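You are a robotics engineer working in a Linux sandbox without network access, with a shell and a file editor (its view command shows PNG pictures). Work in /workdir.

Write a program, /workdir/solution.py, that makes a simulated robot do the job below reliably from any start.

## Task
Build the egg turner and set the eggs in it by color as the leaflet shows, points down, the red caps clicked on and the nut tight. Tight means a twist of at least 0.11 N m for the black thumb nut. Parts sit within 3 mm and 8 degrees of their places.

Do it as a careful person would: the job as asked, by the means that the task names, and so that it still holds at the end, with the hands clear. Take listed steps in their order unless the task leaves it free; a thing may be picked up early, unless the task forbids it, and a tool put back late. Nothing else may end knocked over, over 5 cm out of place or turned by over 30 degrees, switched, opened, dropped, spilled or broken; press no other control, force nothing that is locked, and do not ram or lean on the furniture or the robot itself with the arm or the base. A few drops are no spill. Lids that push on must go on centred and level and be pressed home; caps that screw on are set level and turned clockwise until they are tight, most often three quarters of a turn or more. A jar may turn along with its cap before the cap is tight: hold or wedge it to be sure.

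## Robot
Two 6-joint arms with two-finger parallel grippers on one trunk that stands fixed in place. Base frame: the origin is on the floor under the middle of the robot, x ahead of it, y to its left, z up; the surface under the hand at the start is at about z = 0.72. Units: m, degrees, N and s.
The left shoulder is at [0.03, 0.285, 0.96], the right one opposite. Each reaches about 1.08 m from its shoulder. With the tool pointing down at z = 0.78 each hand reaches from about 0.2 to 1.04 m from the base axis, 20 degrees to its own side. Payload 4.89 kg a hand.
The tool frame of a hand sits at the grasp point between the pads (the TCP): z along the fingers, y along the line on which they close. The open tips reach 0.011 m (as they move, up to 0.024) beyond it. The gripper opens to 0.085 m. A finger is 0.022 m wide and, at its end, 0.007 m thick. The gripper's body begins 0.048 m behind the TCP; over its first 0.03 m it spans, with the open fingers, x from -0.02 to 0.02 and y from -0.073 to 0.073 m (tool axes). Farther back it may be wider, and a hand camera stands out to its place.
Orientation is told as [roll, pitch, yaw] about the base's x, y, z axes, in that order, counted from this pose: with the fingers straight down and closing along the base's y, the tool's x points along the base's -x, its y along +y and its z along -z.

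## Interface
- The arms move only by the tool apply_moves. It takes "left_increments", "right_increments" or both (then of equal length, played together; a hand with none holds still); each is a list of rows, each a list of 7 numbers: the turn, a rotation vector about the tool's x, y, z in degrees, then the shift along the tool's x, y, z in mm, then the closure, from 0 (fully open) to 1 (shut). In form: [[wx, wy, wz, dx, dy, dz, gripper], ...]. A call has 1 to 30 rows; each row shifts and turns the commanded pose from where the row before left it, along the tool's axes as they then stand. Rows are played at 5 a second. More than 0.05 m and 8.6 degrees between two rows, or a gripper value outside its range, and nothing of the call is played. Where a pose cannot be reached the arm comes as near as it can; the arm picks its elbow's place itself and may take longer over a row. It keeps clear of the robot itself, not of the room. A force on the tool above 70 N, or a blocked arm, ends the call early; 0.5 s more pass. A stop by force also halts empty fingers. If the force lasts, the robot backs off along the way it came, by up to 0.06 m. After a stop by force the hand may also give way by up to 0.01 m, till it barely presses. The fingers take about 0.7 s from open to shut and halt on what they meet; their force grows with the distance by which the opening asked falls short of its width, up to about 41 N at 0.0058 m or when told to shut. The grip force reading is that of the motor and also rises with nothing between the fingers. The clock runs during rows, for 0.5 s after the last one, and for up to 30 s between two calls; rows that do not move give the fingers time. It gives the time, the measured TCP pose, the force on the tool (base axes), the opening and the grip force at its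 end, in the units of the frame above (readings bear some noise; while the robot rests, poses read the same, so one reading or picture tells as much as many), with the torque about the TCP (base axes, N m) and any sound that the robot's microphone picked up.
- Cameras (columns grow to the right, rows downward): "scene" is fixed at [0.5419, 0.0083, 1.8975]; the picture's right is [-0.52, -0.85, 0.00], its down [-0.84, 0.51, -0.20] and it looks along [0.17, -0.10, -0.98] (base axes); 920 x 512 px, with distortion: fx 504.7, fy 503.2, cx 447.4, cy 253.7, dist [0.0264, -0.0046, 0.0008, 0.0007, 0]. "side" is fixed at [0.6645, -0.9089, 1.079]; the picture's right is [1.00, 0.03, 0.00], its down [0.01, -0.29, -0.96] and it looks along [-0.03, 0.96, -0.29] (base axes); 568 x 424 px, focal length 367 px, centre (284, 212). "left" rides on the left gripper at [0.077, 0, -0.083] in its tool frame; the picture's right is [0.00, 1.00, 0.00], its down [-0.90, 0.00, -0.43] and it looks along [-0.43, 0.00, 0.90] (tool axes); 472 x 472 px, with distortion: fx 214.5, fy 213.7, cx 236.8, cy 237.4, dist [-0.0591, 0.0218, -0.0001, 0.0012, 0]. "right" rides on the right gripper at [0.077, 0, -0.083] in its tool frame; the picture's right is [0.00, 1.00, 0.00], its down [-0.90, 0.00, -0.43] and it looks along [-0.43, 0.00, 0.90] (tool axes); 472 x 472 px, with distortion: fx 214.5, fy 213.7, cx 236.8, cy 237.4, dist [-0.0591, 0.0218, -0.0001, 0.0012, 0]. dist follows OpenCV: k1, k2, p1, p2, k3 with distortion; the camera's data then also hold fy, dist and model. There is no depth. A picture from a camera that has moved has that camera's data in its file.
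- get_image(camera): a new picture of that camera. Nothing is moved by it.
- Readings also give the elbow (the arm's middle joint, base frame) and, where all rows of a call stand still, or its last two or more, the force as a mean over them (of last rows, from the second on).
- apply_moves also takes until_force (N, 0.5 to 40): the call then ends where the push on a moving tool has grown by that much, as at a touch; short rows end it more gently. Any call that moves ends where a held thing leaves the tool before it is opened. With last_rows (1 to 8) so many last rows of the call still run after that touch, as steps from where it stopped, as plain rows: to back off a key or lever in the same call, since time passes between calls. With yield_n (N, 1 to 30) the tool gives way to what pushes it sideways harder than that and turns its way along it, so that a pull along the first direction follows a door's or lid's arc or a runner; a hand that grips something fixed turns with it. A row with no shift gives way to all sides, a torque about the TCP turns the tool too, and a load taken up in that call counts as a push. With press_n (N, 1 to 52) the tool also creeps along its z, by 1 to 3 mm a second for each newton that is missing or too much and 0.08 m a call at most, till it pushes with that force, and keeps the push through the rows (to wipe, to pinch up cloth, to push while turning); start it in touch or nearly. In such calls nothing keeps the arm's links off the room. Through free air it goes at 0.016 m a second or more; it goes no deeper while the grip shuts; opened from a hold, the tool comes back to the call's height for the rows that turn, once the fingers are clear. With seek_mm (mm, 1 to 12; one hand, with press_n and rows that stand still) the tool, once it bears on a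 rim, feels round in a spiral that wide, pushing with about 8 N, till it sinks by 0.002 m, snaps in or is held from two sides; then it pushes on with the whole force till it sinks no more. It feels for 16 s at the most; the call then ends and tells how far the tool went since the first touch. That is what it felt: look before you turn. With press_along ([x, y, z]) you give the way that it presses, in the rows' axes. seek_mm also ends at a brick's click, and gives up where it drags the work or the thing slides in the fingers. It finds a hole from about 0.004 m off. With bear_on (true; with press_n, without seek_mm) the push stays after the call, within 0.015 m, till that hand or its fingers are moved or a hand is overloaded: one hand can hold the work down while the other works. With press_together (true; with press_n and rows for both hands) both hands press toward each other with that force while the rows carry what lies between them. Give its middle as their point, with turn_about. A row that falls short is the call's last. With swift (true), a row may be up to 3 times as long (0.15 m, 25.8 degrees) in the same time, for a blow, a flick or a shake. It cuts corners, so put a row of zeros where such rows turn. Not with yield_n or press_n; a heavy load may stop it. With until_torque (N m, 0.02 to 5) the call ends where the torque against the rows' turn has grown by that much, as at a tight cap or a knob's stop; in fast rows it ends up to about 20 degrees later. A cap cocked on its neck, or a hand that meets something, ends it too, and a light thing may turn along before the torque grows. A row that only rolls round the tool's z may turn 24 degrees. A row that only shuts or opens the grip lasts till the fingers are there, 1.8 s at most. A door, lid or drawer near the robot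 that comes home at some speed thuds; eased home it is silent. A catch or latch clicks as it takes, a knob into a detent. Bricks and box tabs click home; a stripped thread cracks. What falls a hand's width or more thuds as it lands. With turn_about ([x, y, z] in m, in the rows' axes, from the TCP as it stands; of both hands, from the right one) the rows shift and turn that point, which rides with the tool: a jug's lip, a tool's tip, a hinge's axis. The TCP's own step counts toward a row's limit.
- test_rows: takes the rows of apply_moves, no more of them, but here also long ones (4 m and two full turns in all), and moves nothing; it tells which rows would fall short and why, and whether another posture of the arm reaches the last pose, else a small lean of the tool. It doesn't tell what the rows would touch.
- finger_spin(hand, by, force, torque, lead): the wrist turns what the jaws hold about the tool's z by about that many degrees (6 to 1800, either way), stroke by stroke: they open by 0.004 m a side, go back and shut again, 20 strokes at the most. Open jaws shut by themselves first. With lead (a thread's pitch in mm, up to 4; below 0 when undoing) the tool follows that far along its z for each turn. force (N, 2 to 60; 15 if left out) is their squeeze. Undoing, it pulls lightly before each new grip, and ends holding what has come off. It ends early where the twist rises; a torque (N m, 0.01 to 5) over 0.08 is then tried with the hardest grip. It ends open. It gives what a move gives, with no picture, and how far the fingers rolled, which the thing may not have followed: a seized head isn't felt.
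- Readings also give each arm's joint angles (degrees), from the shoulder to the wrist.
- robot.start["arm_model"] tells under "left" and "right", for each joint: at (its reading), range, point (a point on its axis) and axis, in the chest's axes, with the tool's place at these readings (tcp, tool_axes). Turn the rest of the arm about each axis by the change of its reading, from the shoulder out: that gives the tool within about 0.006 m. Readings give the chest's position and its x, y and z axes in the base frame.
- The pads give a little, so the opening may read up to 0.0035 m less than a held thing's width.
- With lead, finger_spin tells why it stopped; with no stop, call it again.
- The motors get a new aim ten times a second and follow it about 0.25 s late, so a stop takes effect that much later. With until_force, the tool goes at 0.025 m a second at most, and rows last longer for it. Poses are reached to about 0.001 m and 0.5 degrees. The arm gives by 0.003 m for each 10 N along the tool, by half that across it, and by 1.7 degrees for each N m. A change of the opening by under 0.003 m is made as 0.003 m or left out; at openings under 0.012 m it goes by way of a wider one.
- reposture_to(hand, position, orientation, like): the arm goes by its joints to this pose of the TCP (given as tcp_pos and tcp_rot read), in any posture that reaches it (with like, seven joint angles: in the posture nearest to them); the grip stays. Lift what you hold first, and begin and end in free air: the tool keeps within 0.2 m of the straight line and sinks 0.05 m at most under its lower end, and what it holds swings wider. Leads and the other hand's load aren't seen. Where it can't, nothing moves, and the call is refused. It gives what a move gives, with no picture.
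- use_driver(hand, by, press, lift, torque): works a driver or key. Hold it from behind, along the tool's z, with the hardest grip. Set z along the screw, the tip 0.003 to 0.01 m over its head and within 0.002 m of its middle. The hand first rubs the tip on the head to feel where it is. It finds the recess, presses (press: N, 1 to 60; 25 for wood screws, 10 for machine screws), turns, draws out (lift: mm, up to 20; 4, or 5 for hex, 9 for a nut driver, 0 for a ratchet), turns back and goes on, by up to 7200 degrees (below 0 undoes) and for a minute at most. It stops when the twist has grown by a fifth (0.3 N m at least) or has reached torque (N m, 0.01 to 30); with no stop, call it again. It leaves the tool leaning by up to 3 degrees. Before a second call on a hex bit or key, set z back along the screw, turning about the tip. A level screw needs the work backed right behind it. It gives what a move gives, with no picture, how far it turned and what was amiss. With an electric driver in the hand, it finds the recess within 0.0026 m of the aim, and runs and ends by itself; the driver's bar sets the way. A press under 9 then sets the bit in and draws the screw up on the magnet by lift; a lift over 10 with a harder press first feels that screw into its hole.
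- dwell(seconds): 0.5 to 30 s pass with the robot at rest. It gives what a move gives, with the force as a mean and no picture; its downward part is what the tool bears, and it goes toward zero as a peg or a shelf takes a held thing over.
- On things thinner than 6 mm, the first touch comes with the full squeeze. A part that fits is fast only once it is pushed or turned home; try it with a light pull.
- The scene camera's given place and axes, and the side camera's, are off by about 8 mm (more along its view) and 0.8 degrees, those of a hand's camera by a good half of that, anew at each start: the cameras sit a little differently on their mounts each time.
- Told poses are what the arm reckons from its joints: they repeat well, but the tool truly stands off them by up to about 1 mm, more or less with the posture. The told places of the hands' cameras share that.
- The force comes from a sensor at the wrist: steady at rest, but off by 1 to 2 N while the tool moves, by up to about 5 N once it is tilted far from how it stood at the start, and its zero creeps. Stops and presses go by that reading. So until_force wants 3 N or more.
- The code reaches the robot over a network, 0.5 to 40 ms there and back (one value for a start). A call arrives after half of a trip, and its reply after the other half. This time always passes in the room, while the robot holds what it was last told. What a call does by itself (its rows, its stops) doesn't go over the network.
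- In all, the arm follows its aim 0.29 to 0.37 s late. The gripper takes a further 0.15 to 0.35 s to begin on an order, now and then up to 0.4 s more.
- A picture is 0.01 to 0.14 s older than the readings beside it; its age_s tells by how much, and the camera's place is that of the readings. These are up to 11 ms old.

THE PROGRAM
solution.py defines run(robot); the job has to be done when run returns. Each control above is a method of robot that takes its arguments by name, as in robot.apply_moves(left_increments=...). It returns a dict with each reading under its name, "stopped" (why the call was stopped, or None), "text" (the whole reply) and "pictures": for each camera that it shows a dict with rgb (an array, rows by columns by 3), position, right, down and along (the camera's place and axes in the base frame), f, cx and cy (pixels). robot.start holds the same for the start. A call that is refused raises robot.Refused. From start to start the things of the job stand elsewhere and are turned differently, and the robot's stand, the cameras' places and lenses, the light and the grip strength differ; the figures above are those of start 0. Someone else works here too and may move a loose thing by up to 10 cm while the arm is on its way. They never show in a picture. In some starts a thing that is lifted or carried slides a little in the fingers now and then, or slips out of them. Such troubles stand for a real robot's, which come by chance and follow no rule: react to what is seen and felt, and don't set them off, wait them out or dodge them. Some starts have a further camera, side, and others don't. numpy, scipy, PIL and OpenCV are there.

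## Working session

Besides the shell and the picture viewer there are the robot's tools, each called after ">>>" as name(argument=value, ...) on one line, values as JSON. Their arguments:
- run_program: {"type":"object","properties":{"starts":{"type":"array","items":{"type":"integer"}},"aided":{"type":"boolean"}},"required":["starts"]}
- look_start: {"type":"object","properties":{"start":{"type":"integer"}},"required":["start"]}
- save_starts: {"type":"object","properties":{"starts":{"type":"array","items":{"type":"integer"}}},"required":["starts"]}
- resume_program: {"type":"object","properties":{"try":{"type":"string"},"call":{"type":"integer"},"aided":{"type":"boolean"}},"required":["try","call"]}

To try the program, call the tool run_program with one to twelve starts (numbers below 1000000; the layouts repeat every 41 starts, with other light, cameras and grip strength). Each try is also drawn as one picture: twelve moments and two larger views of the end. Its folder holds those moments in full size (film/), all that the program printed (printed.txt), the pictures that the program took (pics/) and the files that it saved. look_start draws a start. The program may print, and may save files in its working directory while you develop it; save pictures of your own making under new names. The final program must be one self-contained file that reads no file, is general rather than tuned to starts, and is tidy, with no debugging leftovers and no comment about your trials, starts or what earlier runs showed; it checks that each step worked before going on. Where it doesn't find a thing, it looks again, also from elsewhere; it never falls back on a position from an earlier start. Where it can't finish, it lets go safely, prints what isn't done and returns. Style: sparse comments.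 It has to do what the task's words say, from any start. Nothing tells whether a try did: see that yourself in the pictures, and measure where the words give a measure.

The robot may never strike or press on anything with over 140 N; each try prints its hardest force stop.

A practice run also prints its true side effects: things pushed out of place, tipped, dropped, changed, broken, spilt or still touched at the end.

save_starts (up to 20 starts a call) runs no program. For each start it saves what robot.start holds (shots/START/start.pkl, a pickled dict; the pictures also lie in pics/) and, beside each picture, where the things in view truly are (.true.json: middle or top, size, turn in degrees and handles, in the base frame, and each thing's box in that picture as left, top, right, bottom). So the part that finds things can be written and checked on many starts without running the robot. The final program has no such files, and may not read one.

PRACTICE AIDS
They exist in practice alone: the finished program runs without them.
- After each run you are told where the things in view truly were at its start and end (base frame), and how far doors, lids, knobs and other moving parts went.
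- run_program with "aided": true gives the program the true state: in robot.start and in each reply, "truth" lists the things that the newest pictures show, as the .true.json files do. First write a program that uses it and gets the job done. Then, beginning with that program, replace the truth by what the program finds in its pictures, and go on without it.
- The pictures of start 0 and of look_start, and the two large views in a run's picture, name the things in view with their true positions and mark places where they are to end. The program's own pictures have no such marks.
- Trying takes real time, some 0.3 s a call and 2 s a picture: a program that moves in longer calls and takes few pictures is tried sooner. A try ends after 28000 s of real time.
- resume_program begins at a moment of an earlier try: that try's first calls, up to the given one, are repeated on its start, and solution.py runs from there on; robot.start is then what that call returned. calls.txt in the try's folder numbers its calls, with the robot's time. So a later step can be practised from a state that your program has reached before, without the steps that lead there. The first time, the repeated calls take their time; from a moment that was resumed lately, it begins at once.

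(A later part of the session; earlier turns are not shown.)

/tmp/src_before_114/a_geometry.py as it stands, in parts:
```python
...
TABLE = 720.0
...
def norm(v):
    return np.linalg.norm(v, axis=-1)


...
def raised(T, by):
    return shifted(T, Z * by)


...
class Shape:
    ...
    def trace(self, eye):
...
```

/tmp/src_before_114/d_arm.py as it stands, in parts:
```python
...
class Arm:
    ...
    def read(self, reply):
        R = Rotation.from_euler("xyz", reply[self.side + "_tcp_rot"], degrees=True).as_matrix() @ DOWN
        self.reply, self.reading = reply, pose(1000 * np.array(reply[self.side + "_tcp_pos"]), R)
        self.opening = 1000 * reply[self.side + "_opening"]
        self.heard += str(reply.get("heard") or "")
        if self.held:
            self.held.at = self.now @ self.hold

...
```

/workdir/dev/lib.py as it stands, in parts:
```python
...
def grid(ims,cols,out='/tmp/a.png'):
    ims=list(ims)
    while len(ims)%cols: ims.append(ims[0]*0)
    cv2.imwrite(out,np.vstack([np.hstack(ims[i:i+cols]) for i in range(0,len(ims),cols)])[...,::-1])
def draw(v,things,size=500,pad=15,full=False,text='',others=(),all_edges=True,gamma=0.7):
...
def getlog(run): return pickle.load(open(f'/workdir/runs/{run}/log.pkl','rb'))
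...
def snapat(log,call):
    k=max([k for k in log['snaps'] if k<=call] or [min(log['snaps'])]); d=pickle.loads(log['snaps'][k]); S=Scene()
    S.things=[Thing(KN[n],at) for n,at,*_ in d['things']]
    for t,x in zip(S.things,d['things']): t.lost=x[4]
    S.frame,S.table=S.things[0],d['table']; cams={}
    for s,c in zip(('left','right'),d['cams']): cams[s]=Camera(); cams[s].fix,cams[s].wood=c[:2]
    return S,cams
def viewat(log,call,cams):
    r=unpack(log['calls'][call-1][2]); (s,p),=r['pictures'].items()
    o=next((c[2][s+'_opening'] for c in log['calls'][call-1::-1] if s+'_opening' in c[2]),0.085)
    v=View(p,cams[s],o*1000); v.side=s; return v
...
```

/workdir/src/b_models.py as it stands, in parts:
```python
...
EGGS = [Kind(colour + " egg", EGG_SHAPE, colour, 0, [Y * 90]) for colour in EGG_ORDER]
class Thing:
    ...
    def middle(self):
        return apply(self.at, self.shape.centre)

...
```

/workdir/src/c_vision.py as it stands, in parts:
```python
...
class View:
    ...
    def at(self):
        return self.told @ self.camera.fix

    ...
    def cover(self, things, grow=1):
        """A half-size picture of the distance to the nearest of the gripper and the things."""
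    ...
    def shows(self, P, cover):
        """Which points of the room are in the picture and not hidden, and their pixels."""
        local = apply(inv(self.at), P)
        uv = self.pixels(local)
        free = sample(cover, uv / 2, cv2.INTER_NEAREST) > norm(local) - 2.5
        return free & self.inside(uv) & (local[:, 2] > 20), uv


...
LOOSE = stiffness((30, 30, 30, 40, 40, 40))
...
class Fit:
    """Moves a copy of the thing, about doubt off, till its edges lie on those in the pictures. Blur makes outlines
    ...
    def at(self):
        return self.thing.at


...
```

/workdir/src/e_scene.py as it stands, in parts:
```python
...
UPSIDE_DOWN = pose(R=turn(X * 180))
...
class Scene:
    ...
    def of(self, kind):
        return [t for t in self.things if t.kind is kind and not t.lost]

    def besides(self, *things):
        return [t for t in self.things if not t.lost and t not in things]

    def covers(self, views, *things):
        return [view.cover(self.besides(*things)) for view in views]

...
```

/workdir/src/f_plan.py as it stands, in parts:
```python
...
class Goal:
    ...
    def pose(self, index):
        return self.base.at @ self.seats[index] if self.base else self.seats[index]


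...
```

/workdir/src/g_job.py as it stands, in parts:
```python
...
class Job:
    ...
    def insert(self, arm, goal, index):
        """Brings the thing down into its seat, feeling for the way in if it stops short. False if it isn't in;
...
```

View /tmp/a.png

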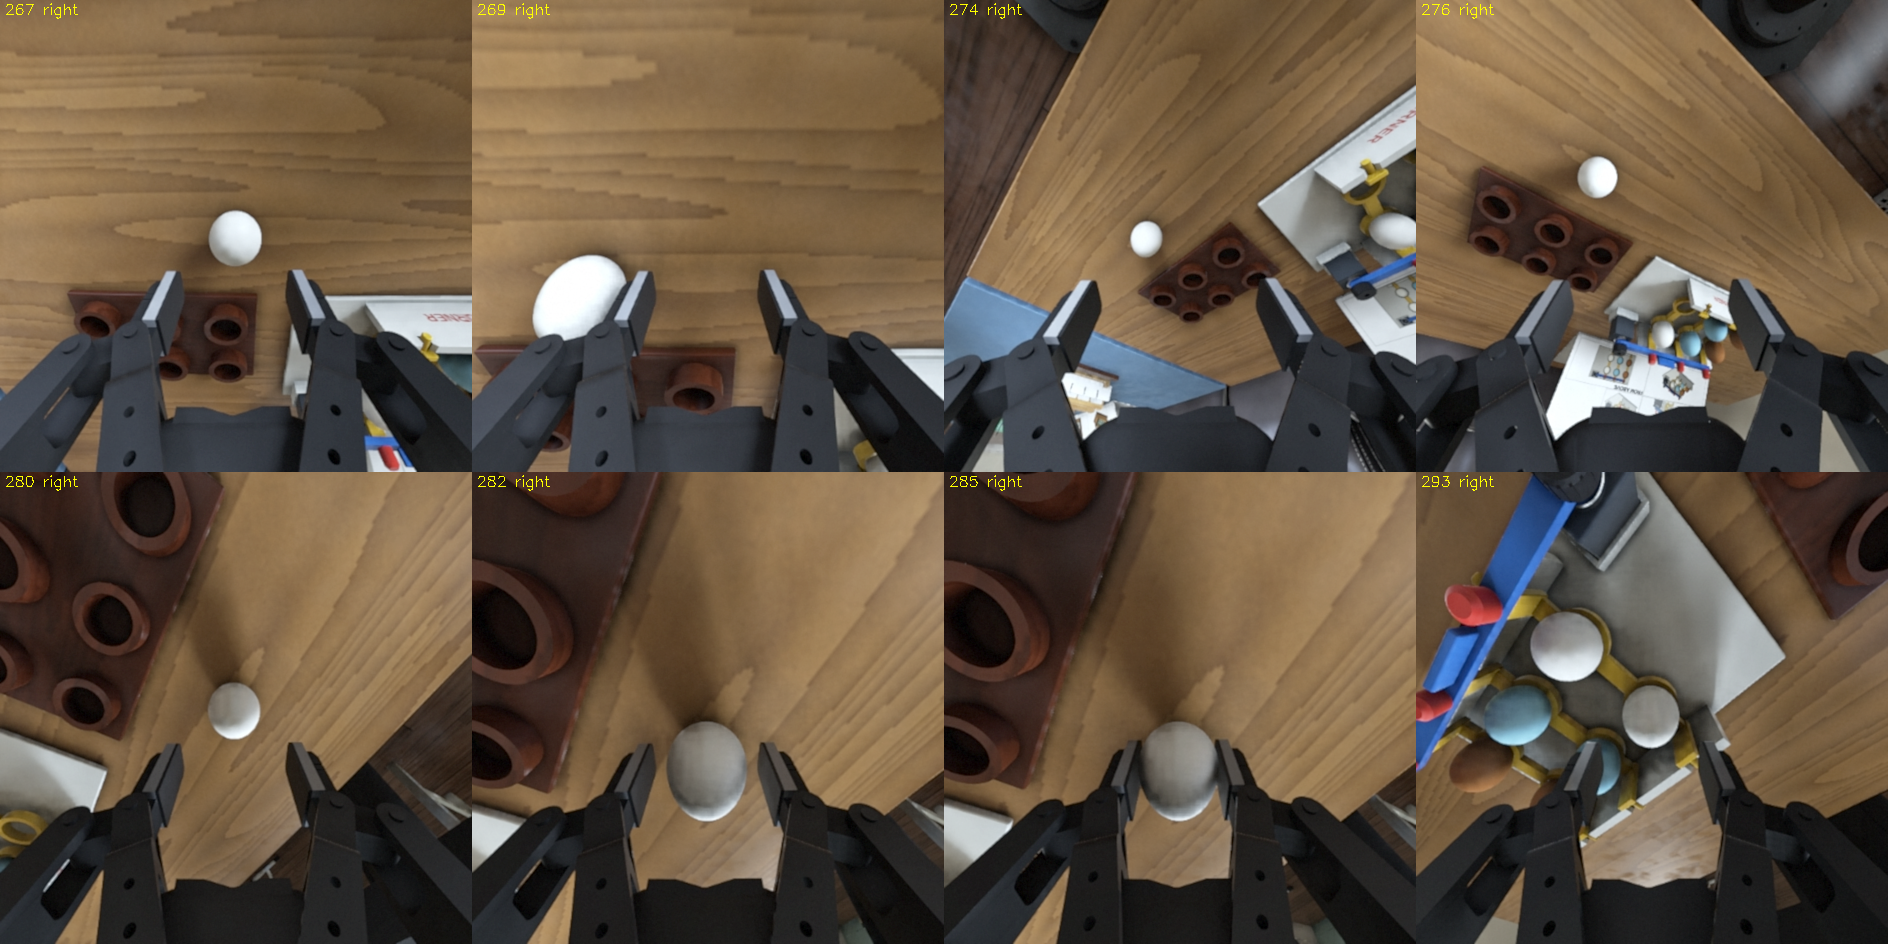

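```bash
cd /workdir; cat > /tmp/t.py <<'E'
import sys; sys.path.insert(0,'/workdir/dev'); from lib import *
log=getlog('026_start1037'); ims=[]
def both(egg,S,V,tag):
    cov=S.covers(V,egg); fs=[Fit(Thing(egg.kind,T),V,LOOSE,4,cov) for T in (egg.at,raised(egg.at,4)@UPSIDE_DOWN)]
    print(tag,egg.kind.name,*['| z %.1f lean %.0f score %.2f sharp %.2f cost %.3f'%(f.thing.middle[2]-TABLE,f.thing.lean,f.score,f.sharp,f.cost) for f in fs]); return fs
S,cams=snapat(log,278); egg=min(S.of(EGGS[0]),key=lambda t:t.middle[0])
for calls in ((274,276,278),(280,),(282,),(280,282)):
    V=[viewat(log,c,cams) for c in calls]; fs=both(egg,S,V,calls)
    if calls==(282,): ims+=[draw(V[0],[f.thing],400) for f in fs]
S,cams=snapat(log,293); V=[viewat(log,c,cams) for c in (295,297,299)]
for egg in [t for t in S.things if t.kind in EGGS]: fs=both(egg,S,V,'review %s'%egg.middle)
egg=min(S.of(EGGS[0]),key=lambda t:t.middle[0]); fs=both(egg,S,V,'x'); ims+=[draw(v,[f.thing],400,others=S.besides(egg)) for f in fs for v in V]
grid(ims,4)
E
python3 /tmp/t.py; grep -n "class Ovoid" -A28 src/a_geometry.py
```

```text
(274, 276, 278) white egg | z 23.7 lean 2 score 0.92 sharp 0.92 cost 0.341 | z 26.6 lean 179 score 0.95 sharp 0.95 cost 0.201
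(280,) white egg | z 22.2 lean 5 score 0.93 sharp 0.93 cost 0.224 | z 25.4 lean 178 score 0.95 sharp 0.95 cost 0.067
(282,) white egg | z 26.4 lean 8 score 0.60 sharp 0.62 cost 0.805 | z 25.8 lean 174 score 0.77 sharp 0.91 cost 0.153
(280, 282) white egg | z 25.3 lean 2 score 0.68 sharp 0.72 cost 0.792 | z 27.3 lean 178 score 0.83 sharp 0.88 cost 0.440
review [654.21  65.31 762.63] white egg | z 43.5 lean 0 score 0.64 sharp 0.81 cost 0.568 | z 46.2 lean 179 score 0.69 sharp 0.88 cost 0.241
review [728.27  65.65 762.7 ] white egg | z 43.3 lean 1 score 0.77 sharp 0.93 cost 0.279 | z 45.9 lean 177 score 0.70 sharp 0.83 cost 0.612
review [727.9  135.96 762.66] blue egg | z 43.2 lean 2 score 0.87 sharp 0.91 cost 0.318 | z 45.1 lean 174 score 0.79 sharp 0.82 cost 0.664
review [654.03 135.71 762.59] blue egg | z 43.3 lean 2 score 0.83 sharp 0.88 cost 0.354 | z 46.1 lean 177 score 0.71 sharp 0.77 cost 0.648
review [727.85 205.53 762.59] brown egg | z 43.3 lean 6 score 0.72 sharp 0.82 cost 0.552 | z 45.4 lean 170 score 0.64 sharp 0.71 cost 0.961
review [653.53 205.74 762.49] brown egg | z 42.6 lean 4 score 0.65 sharp 0.78 cost 0.595 | z 44.8 lean 176 score 0.59 sharp 0.70 cost 0.827
x white egg | z 43.5 lean 0 score 0.64 sharp 0.81 cost 0.568 | z 46.2 lean 179 score 0.69 sharp 0.88 cost 0.241
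199:class Ovoid:
200-    """An egg about its middle, with its point toward -z."""
201-
202-    def __init__(self, radius, half, taper):
203-        self.axes, self.taper, self.at = np.array([radius, radius, half]), taper, np.eye(4)
204-
205-    def surface(self, S):
206-        P = S * self.axes
207-        P[:, :2] *= 1 + self.taper * S[:, 2:]
208-        return P
209-
210-    def hit(self, o, D):
211-        t = round_span(o / self.axes, D / self.axes)[0]
212-        return np.where(t > 0, t, np.inf), unit(o + D * np.minimum(t, 1e5)[:, None])
213-
214-    def corners(self):
215-        return np.array(list(itertools.product((-1, 1), repeat=3))) * self.axes
216-
217-    def rim(self, eye, count=72):
218-        """Points of the outline as seen from eye, with the outward normals there."""
219-        w = unit(eye / self.axes)
220-        around = circle((0, 0, 0), 1.0, 2 * np.pi / count)[0] @ turn(swing(Z, w)).T
221-        low, high = np.full(count, -0.6), np.full(count, 1.3)
222-        for _ in range(11):
223-            mid = (low + high) / 2
224-            S = around * np.cos(mid)[:, None] + np.outer(np.sin(mid), w)
225-            P, k = self.surface(S), 1 + self.taper * S[:, 2]
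226-            N = S / self.axes
227-            N[:, :2] /= k[:, None]
```

View /tmp/a.png

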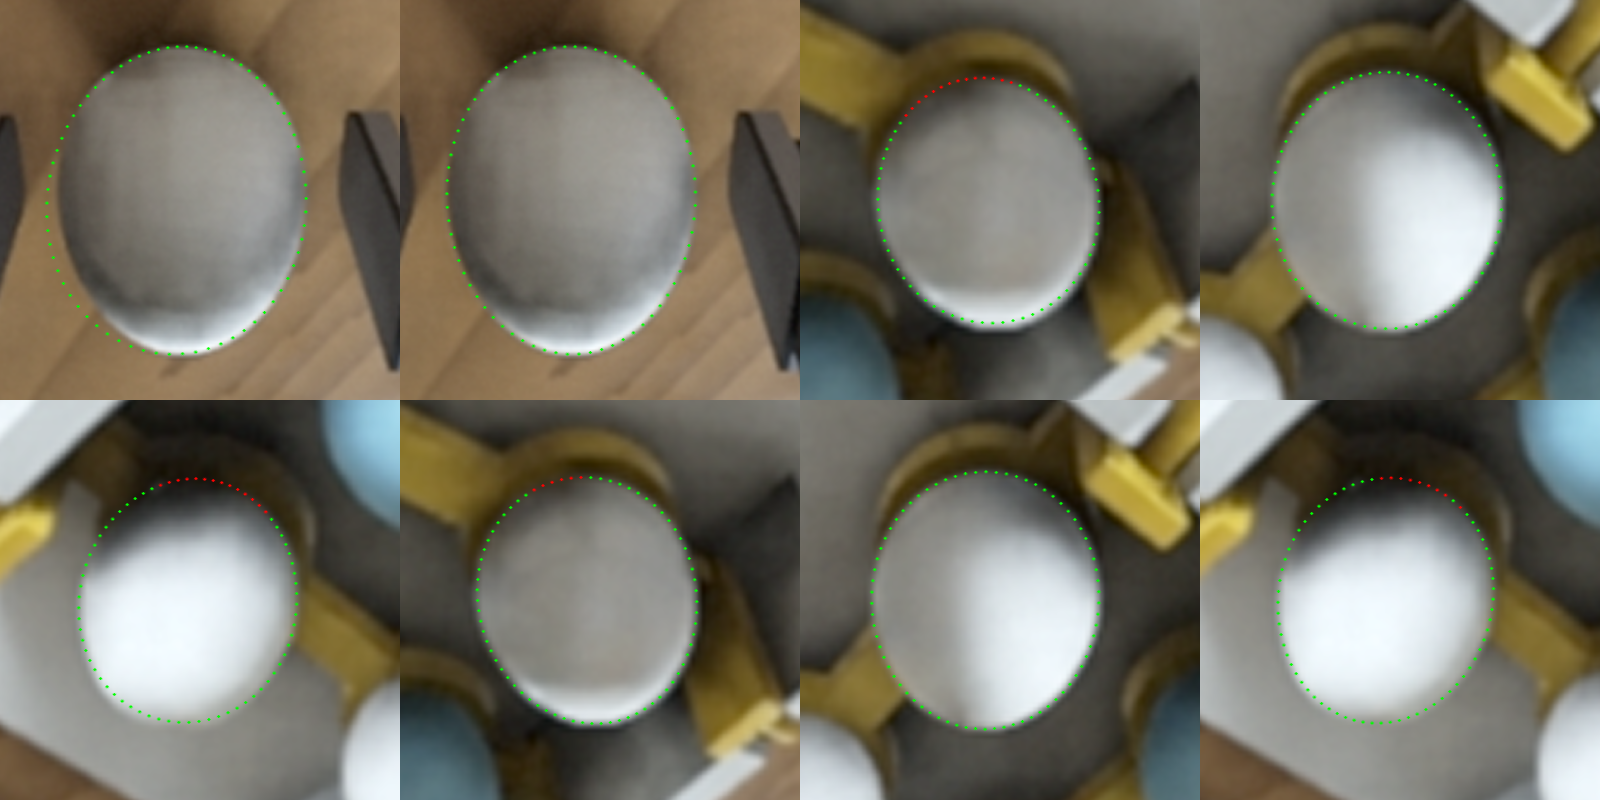

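```bash
cd /workdir; cat > dev/ud.py <<'E'
import sys,re; sys.path.insert(0,'/workdir/dev'); from lib import *
def both(egg,S,V):
    cov=S.covers(V,egg); f=Fit(egg,V,LOOSE,4,cov); fs=[Fit(Thing(egg.kind,T),V,LOOSE,2.5,cov) for T in (f.at,f.at@pose(3*Z)@UPSIDE_DOWN)]
    return fs[1].cost-fs[0].cost, fs[0].sharp-fs[1].sharp
for path in sorted(glob.glob('runs/0*/log.pkl'))[int(sys.argv[1])::2]:
    run=path.split('/')[1]
    if run<'012' or run[:3] in ('013','014','015','016'): continue
    log=getlog(run)
    if log.get('resume') or not log['snaps']: continue
    tr=open(f'runs/{run}/trace.txt').read(); out=[]
    pics=[k+1 for k,c in enumerate(log['calls']) if c[0]=='get_image']
    S,cams=snapat(log,0); V=[viewat(log,c,cams) for c in pics[:4]+pics[5:6]+pics[8:9]]; m=[]
    for egg in [t for t in S.things if t.kind in EGGS and t.lean<12]:
        W=sorted(V,key=lambda v:norm(v.eye-egg.middle)+1000*(v.shows(egg.points,v.cover(S.besides(egg)))[0].mean()<0.4))[:4]; m.append(both(egg,S,W)[0])
    out.append('far %s'%np.sort(m)[:2]); m=[]
    for c in re.findall(r'\[(\d+) [\d.]+\]  pick \w+ cost.*thing lean \d\n.*\n\[\d+ [\d.]+\]    fit \w+ egg',tr):
        c=int(c); S,cams=snapat(log,c); v=viewat(log,c+2,cams); egg=min([t for t in S.things if t.kind in EGGS],key=lambda t:norm(t.middle-v.tool[:3,3])); m.append(both(egg,S,[v])[0])
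    out.append('grasp %s'%np.sort(m)[:2])
    rv=re.findall(r'\[(\d+) [\d.]+\] === REVIEW',tr)
    if rv:
        c=int(rv[-1]); S,cams=snapat(log,c); V=[viewat(log,k,cams) for k in pics if k>c][:3]
        m=[both(egg,S,V)[0] for egg in S.things if egg.kind in EGGS and egg.base is None and norm(egg.middle-S.frame.middle)<150]; out.append('review %s'%np.sort(m)[:2])
    print(run,*out,flush=True)
E
(timeout 570 python3 dev/ud.py 0 > /tmp/o0 2>&1 &  timeout 570 python3 dev/ud.py 1 > /tmp/o1 2>&1; wait); sort /tmp/o0 /tmp/o1
```

```text
012_start45 far [-0.03  0.05] grasp [0.35 0.49] review [0.02 0.17]
012_start47 far [0.02 0.03] grasp [-0.04  0.17] review [0.14 0.24]
012_start55 far [0.02 0.08] grasp [0.2  0.37] review [0.2  0.22]
012_start58 far [0.   0.07] grasp [0.3  0.39] review [0.21 0.23]
012_start67 far [0.07 0.14] grasp [0.62 0.64] review [0.08 0.28]
012_start77 far [0.03 0.03] grasp [0.2  0.71] review [0.39 0.4 ]
017_start111 far [0.02 0.08] grasp [0.53 0.56] review [0.23 0.25]
017_start112 far [0.03 0.06] grasp [0.2  0.33] review [0.23 0.24]
017_start114 far [-0.01  0.02] grasp [] review []
017_start118 far [0.02 0.06] grasp [0.55 0.57] review [0.31 0.35]
017_start43 far [0.02 0.06] grasp [0.48 0.51] review [0.29 0.32]
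017_start85 far [0.01 0.08] grasp [0.37 0.52] review [0.24 0.25]
017_start89 far [-0.02 -0.01] grasp [0.29 0.35] review [0.15 0.25]
017_start92 far [-0.03  0.03] grasp [0.57 0.63] review [0.24 0.31]
018_start125 far [0.06 0.07] grasp [0.36 0.54] review [0.25 0.29]
018_start139 far [-0.01  0.01] grasp [] review []
018_start140 far [-0.04 -0.  ] grasp [0.49 0.5 ] review [0.17 0.32]
018_start143 far [-0.01  0.15] grasp [0.62 0.64] review [0.28 0.31]
018_start145 far [-0.03  0.06] grasp [0.55 0.61] review [0.28 0.38]
018_start148 far [-0.  0.] grasp [0.36 0.57] review [0.12 0.26]
018_start150 far [-0.02 -0.01] grasp [0.12 0.39] review [0.08 0.32]
018_start153 far [-0.01  0.04] grasp [-0.19  0.14] review [0.1  0.15]
018_start155 far [0.02 0.03] grasp [0.54 0.6 ] review [0.24 0.26]
018_start157 far [0.02 0.06] grasp [0.43 0.47] review [0.21 0.32]
018_start159 far [0.02 0.04] grasp [0.44 0.53] review [0.1  0.21]
018_start162 far [0.05 0.12] grasp [0.51 0.55] review [0.23 0.31]
020_start165 far [-0.    0.03] grasp [0.26 0.27] review [-0.    0.11]
020_start167 far [-0.02  0.  ] grasp [] review []
020_start168 far [0.01 0.03] grasp [0.47 0.55] review [0.13 0.28]
020_start174 far [-0.01 -0.01] grasp [-0.05 -0.05] review [0.12 0.27]
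020_start177 far [0.04 0.07] grasp [0.53 0.66] review [0.33 0.39]
020_start180 far [0.05 0.07] grasp [0.14 0.22] review [0.29 0.3 ]
020_start183 far [-0.04  0.  ] grasp [0.01 0.32] review [0.32 0.41]
020_start195 far [-0.03  0.03] grasp [0.19 0.4 ] review [0.2  0.24]
020_start201 far [-0.03  0.02] grasp [0.07 0.12] review [0.17 0.2 ]
026_start1014 far [0.02 0.05] grasp [-0.05  0.41] review [0.17 0.24]
026_start1016 far [-0.02  0.02] grasp [0.23 0.57] review [0.17 0.32]
026_start1019 far [0.02 0.03] grasp [0.2  0.41] review [0.16 0.32]
026_start1025 far [0.   0.03] grasp [0.29 0.48] review [0.1  0.15]
026_start1031 far [0.   0.03] grasp [0.27 0.33] review [0.15 0.22]
026_start1037 far [0.05 0.07] grasp [-0.62  0.04] review [-0.33  0.16]
026_start1044 far [-0.01  0.01] grasp [0.52 0.57] review [0.18 0.22]
026_start1045 far [0.13 0.14] grasp [-0.52  0.38] review [0.21 0.31]
026_start1064 far [-0.01  0.05] grasp [0.36 0.46] review [0.18 0.21]
026_start1074 far [0.03 0.05] grasp [0.48 0.53] review [0.07 0.25]
026_start1077 far [-0.06  0.  ] grasp [0.19 0.25] review [0.21 0.25]
026_start193 far [-0.04 -0.  ] grasp [0.13 0.18] review [-0.09  0.15]
```

```bash
cd /workdir; wc -l src/*; ls; ls dev
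```

```text
   292 src/a_geometry.py
   112 src/b_models.py
   320 src/c_vision.py
   156 src/d_arm.py
   306 src/e_scene.py
   310 src/f_plan.py
   565 src/g_job.py
  2061 total
dev
pics
runs
shots
solution.py
src
start0
stats.py
stats2.py
b1.py
b2.py
c1.py
col.py
col2.py
ed.py
ex1.py
ex2.py
ex3.py
ex4.py
f1.py
f2.py
f3.py
f4.py
f5.py
ff.py
ff2.py
fitdims.py
frame.pkl
frame2.pkl
g1.py
h1.py
h2.py
h3.py
h4.py
kin.py
lib.py
lib0.py
lift.py
lt.py
m1.py
mk.sh
models.py
mont.py
p1.py
p2.py
p3.py
p4.py
pin.py
q1.py
q2.py
replay.py
s1.py
s2.py
sab.py
show.py
st.py
sv.py
sv2.py
sv3.py
t1.py
t2.py
t3.py
t4.py
tb.py
tr.sh
ud.py
v1.py
v10.py
v2.py
v3.py
v4.py
v5.py
v6.py
v7.py
v8.py
v9.py
wrap.py
```

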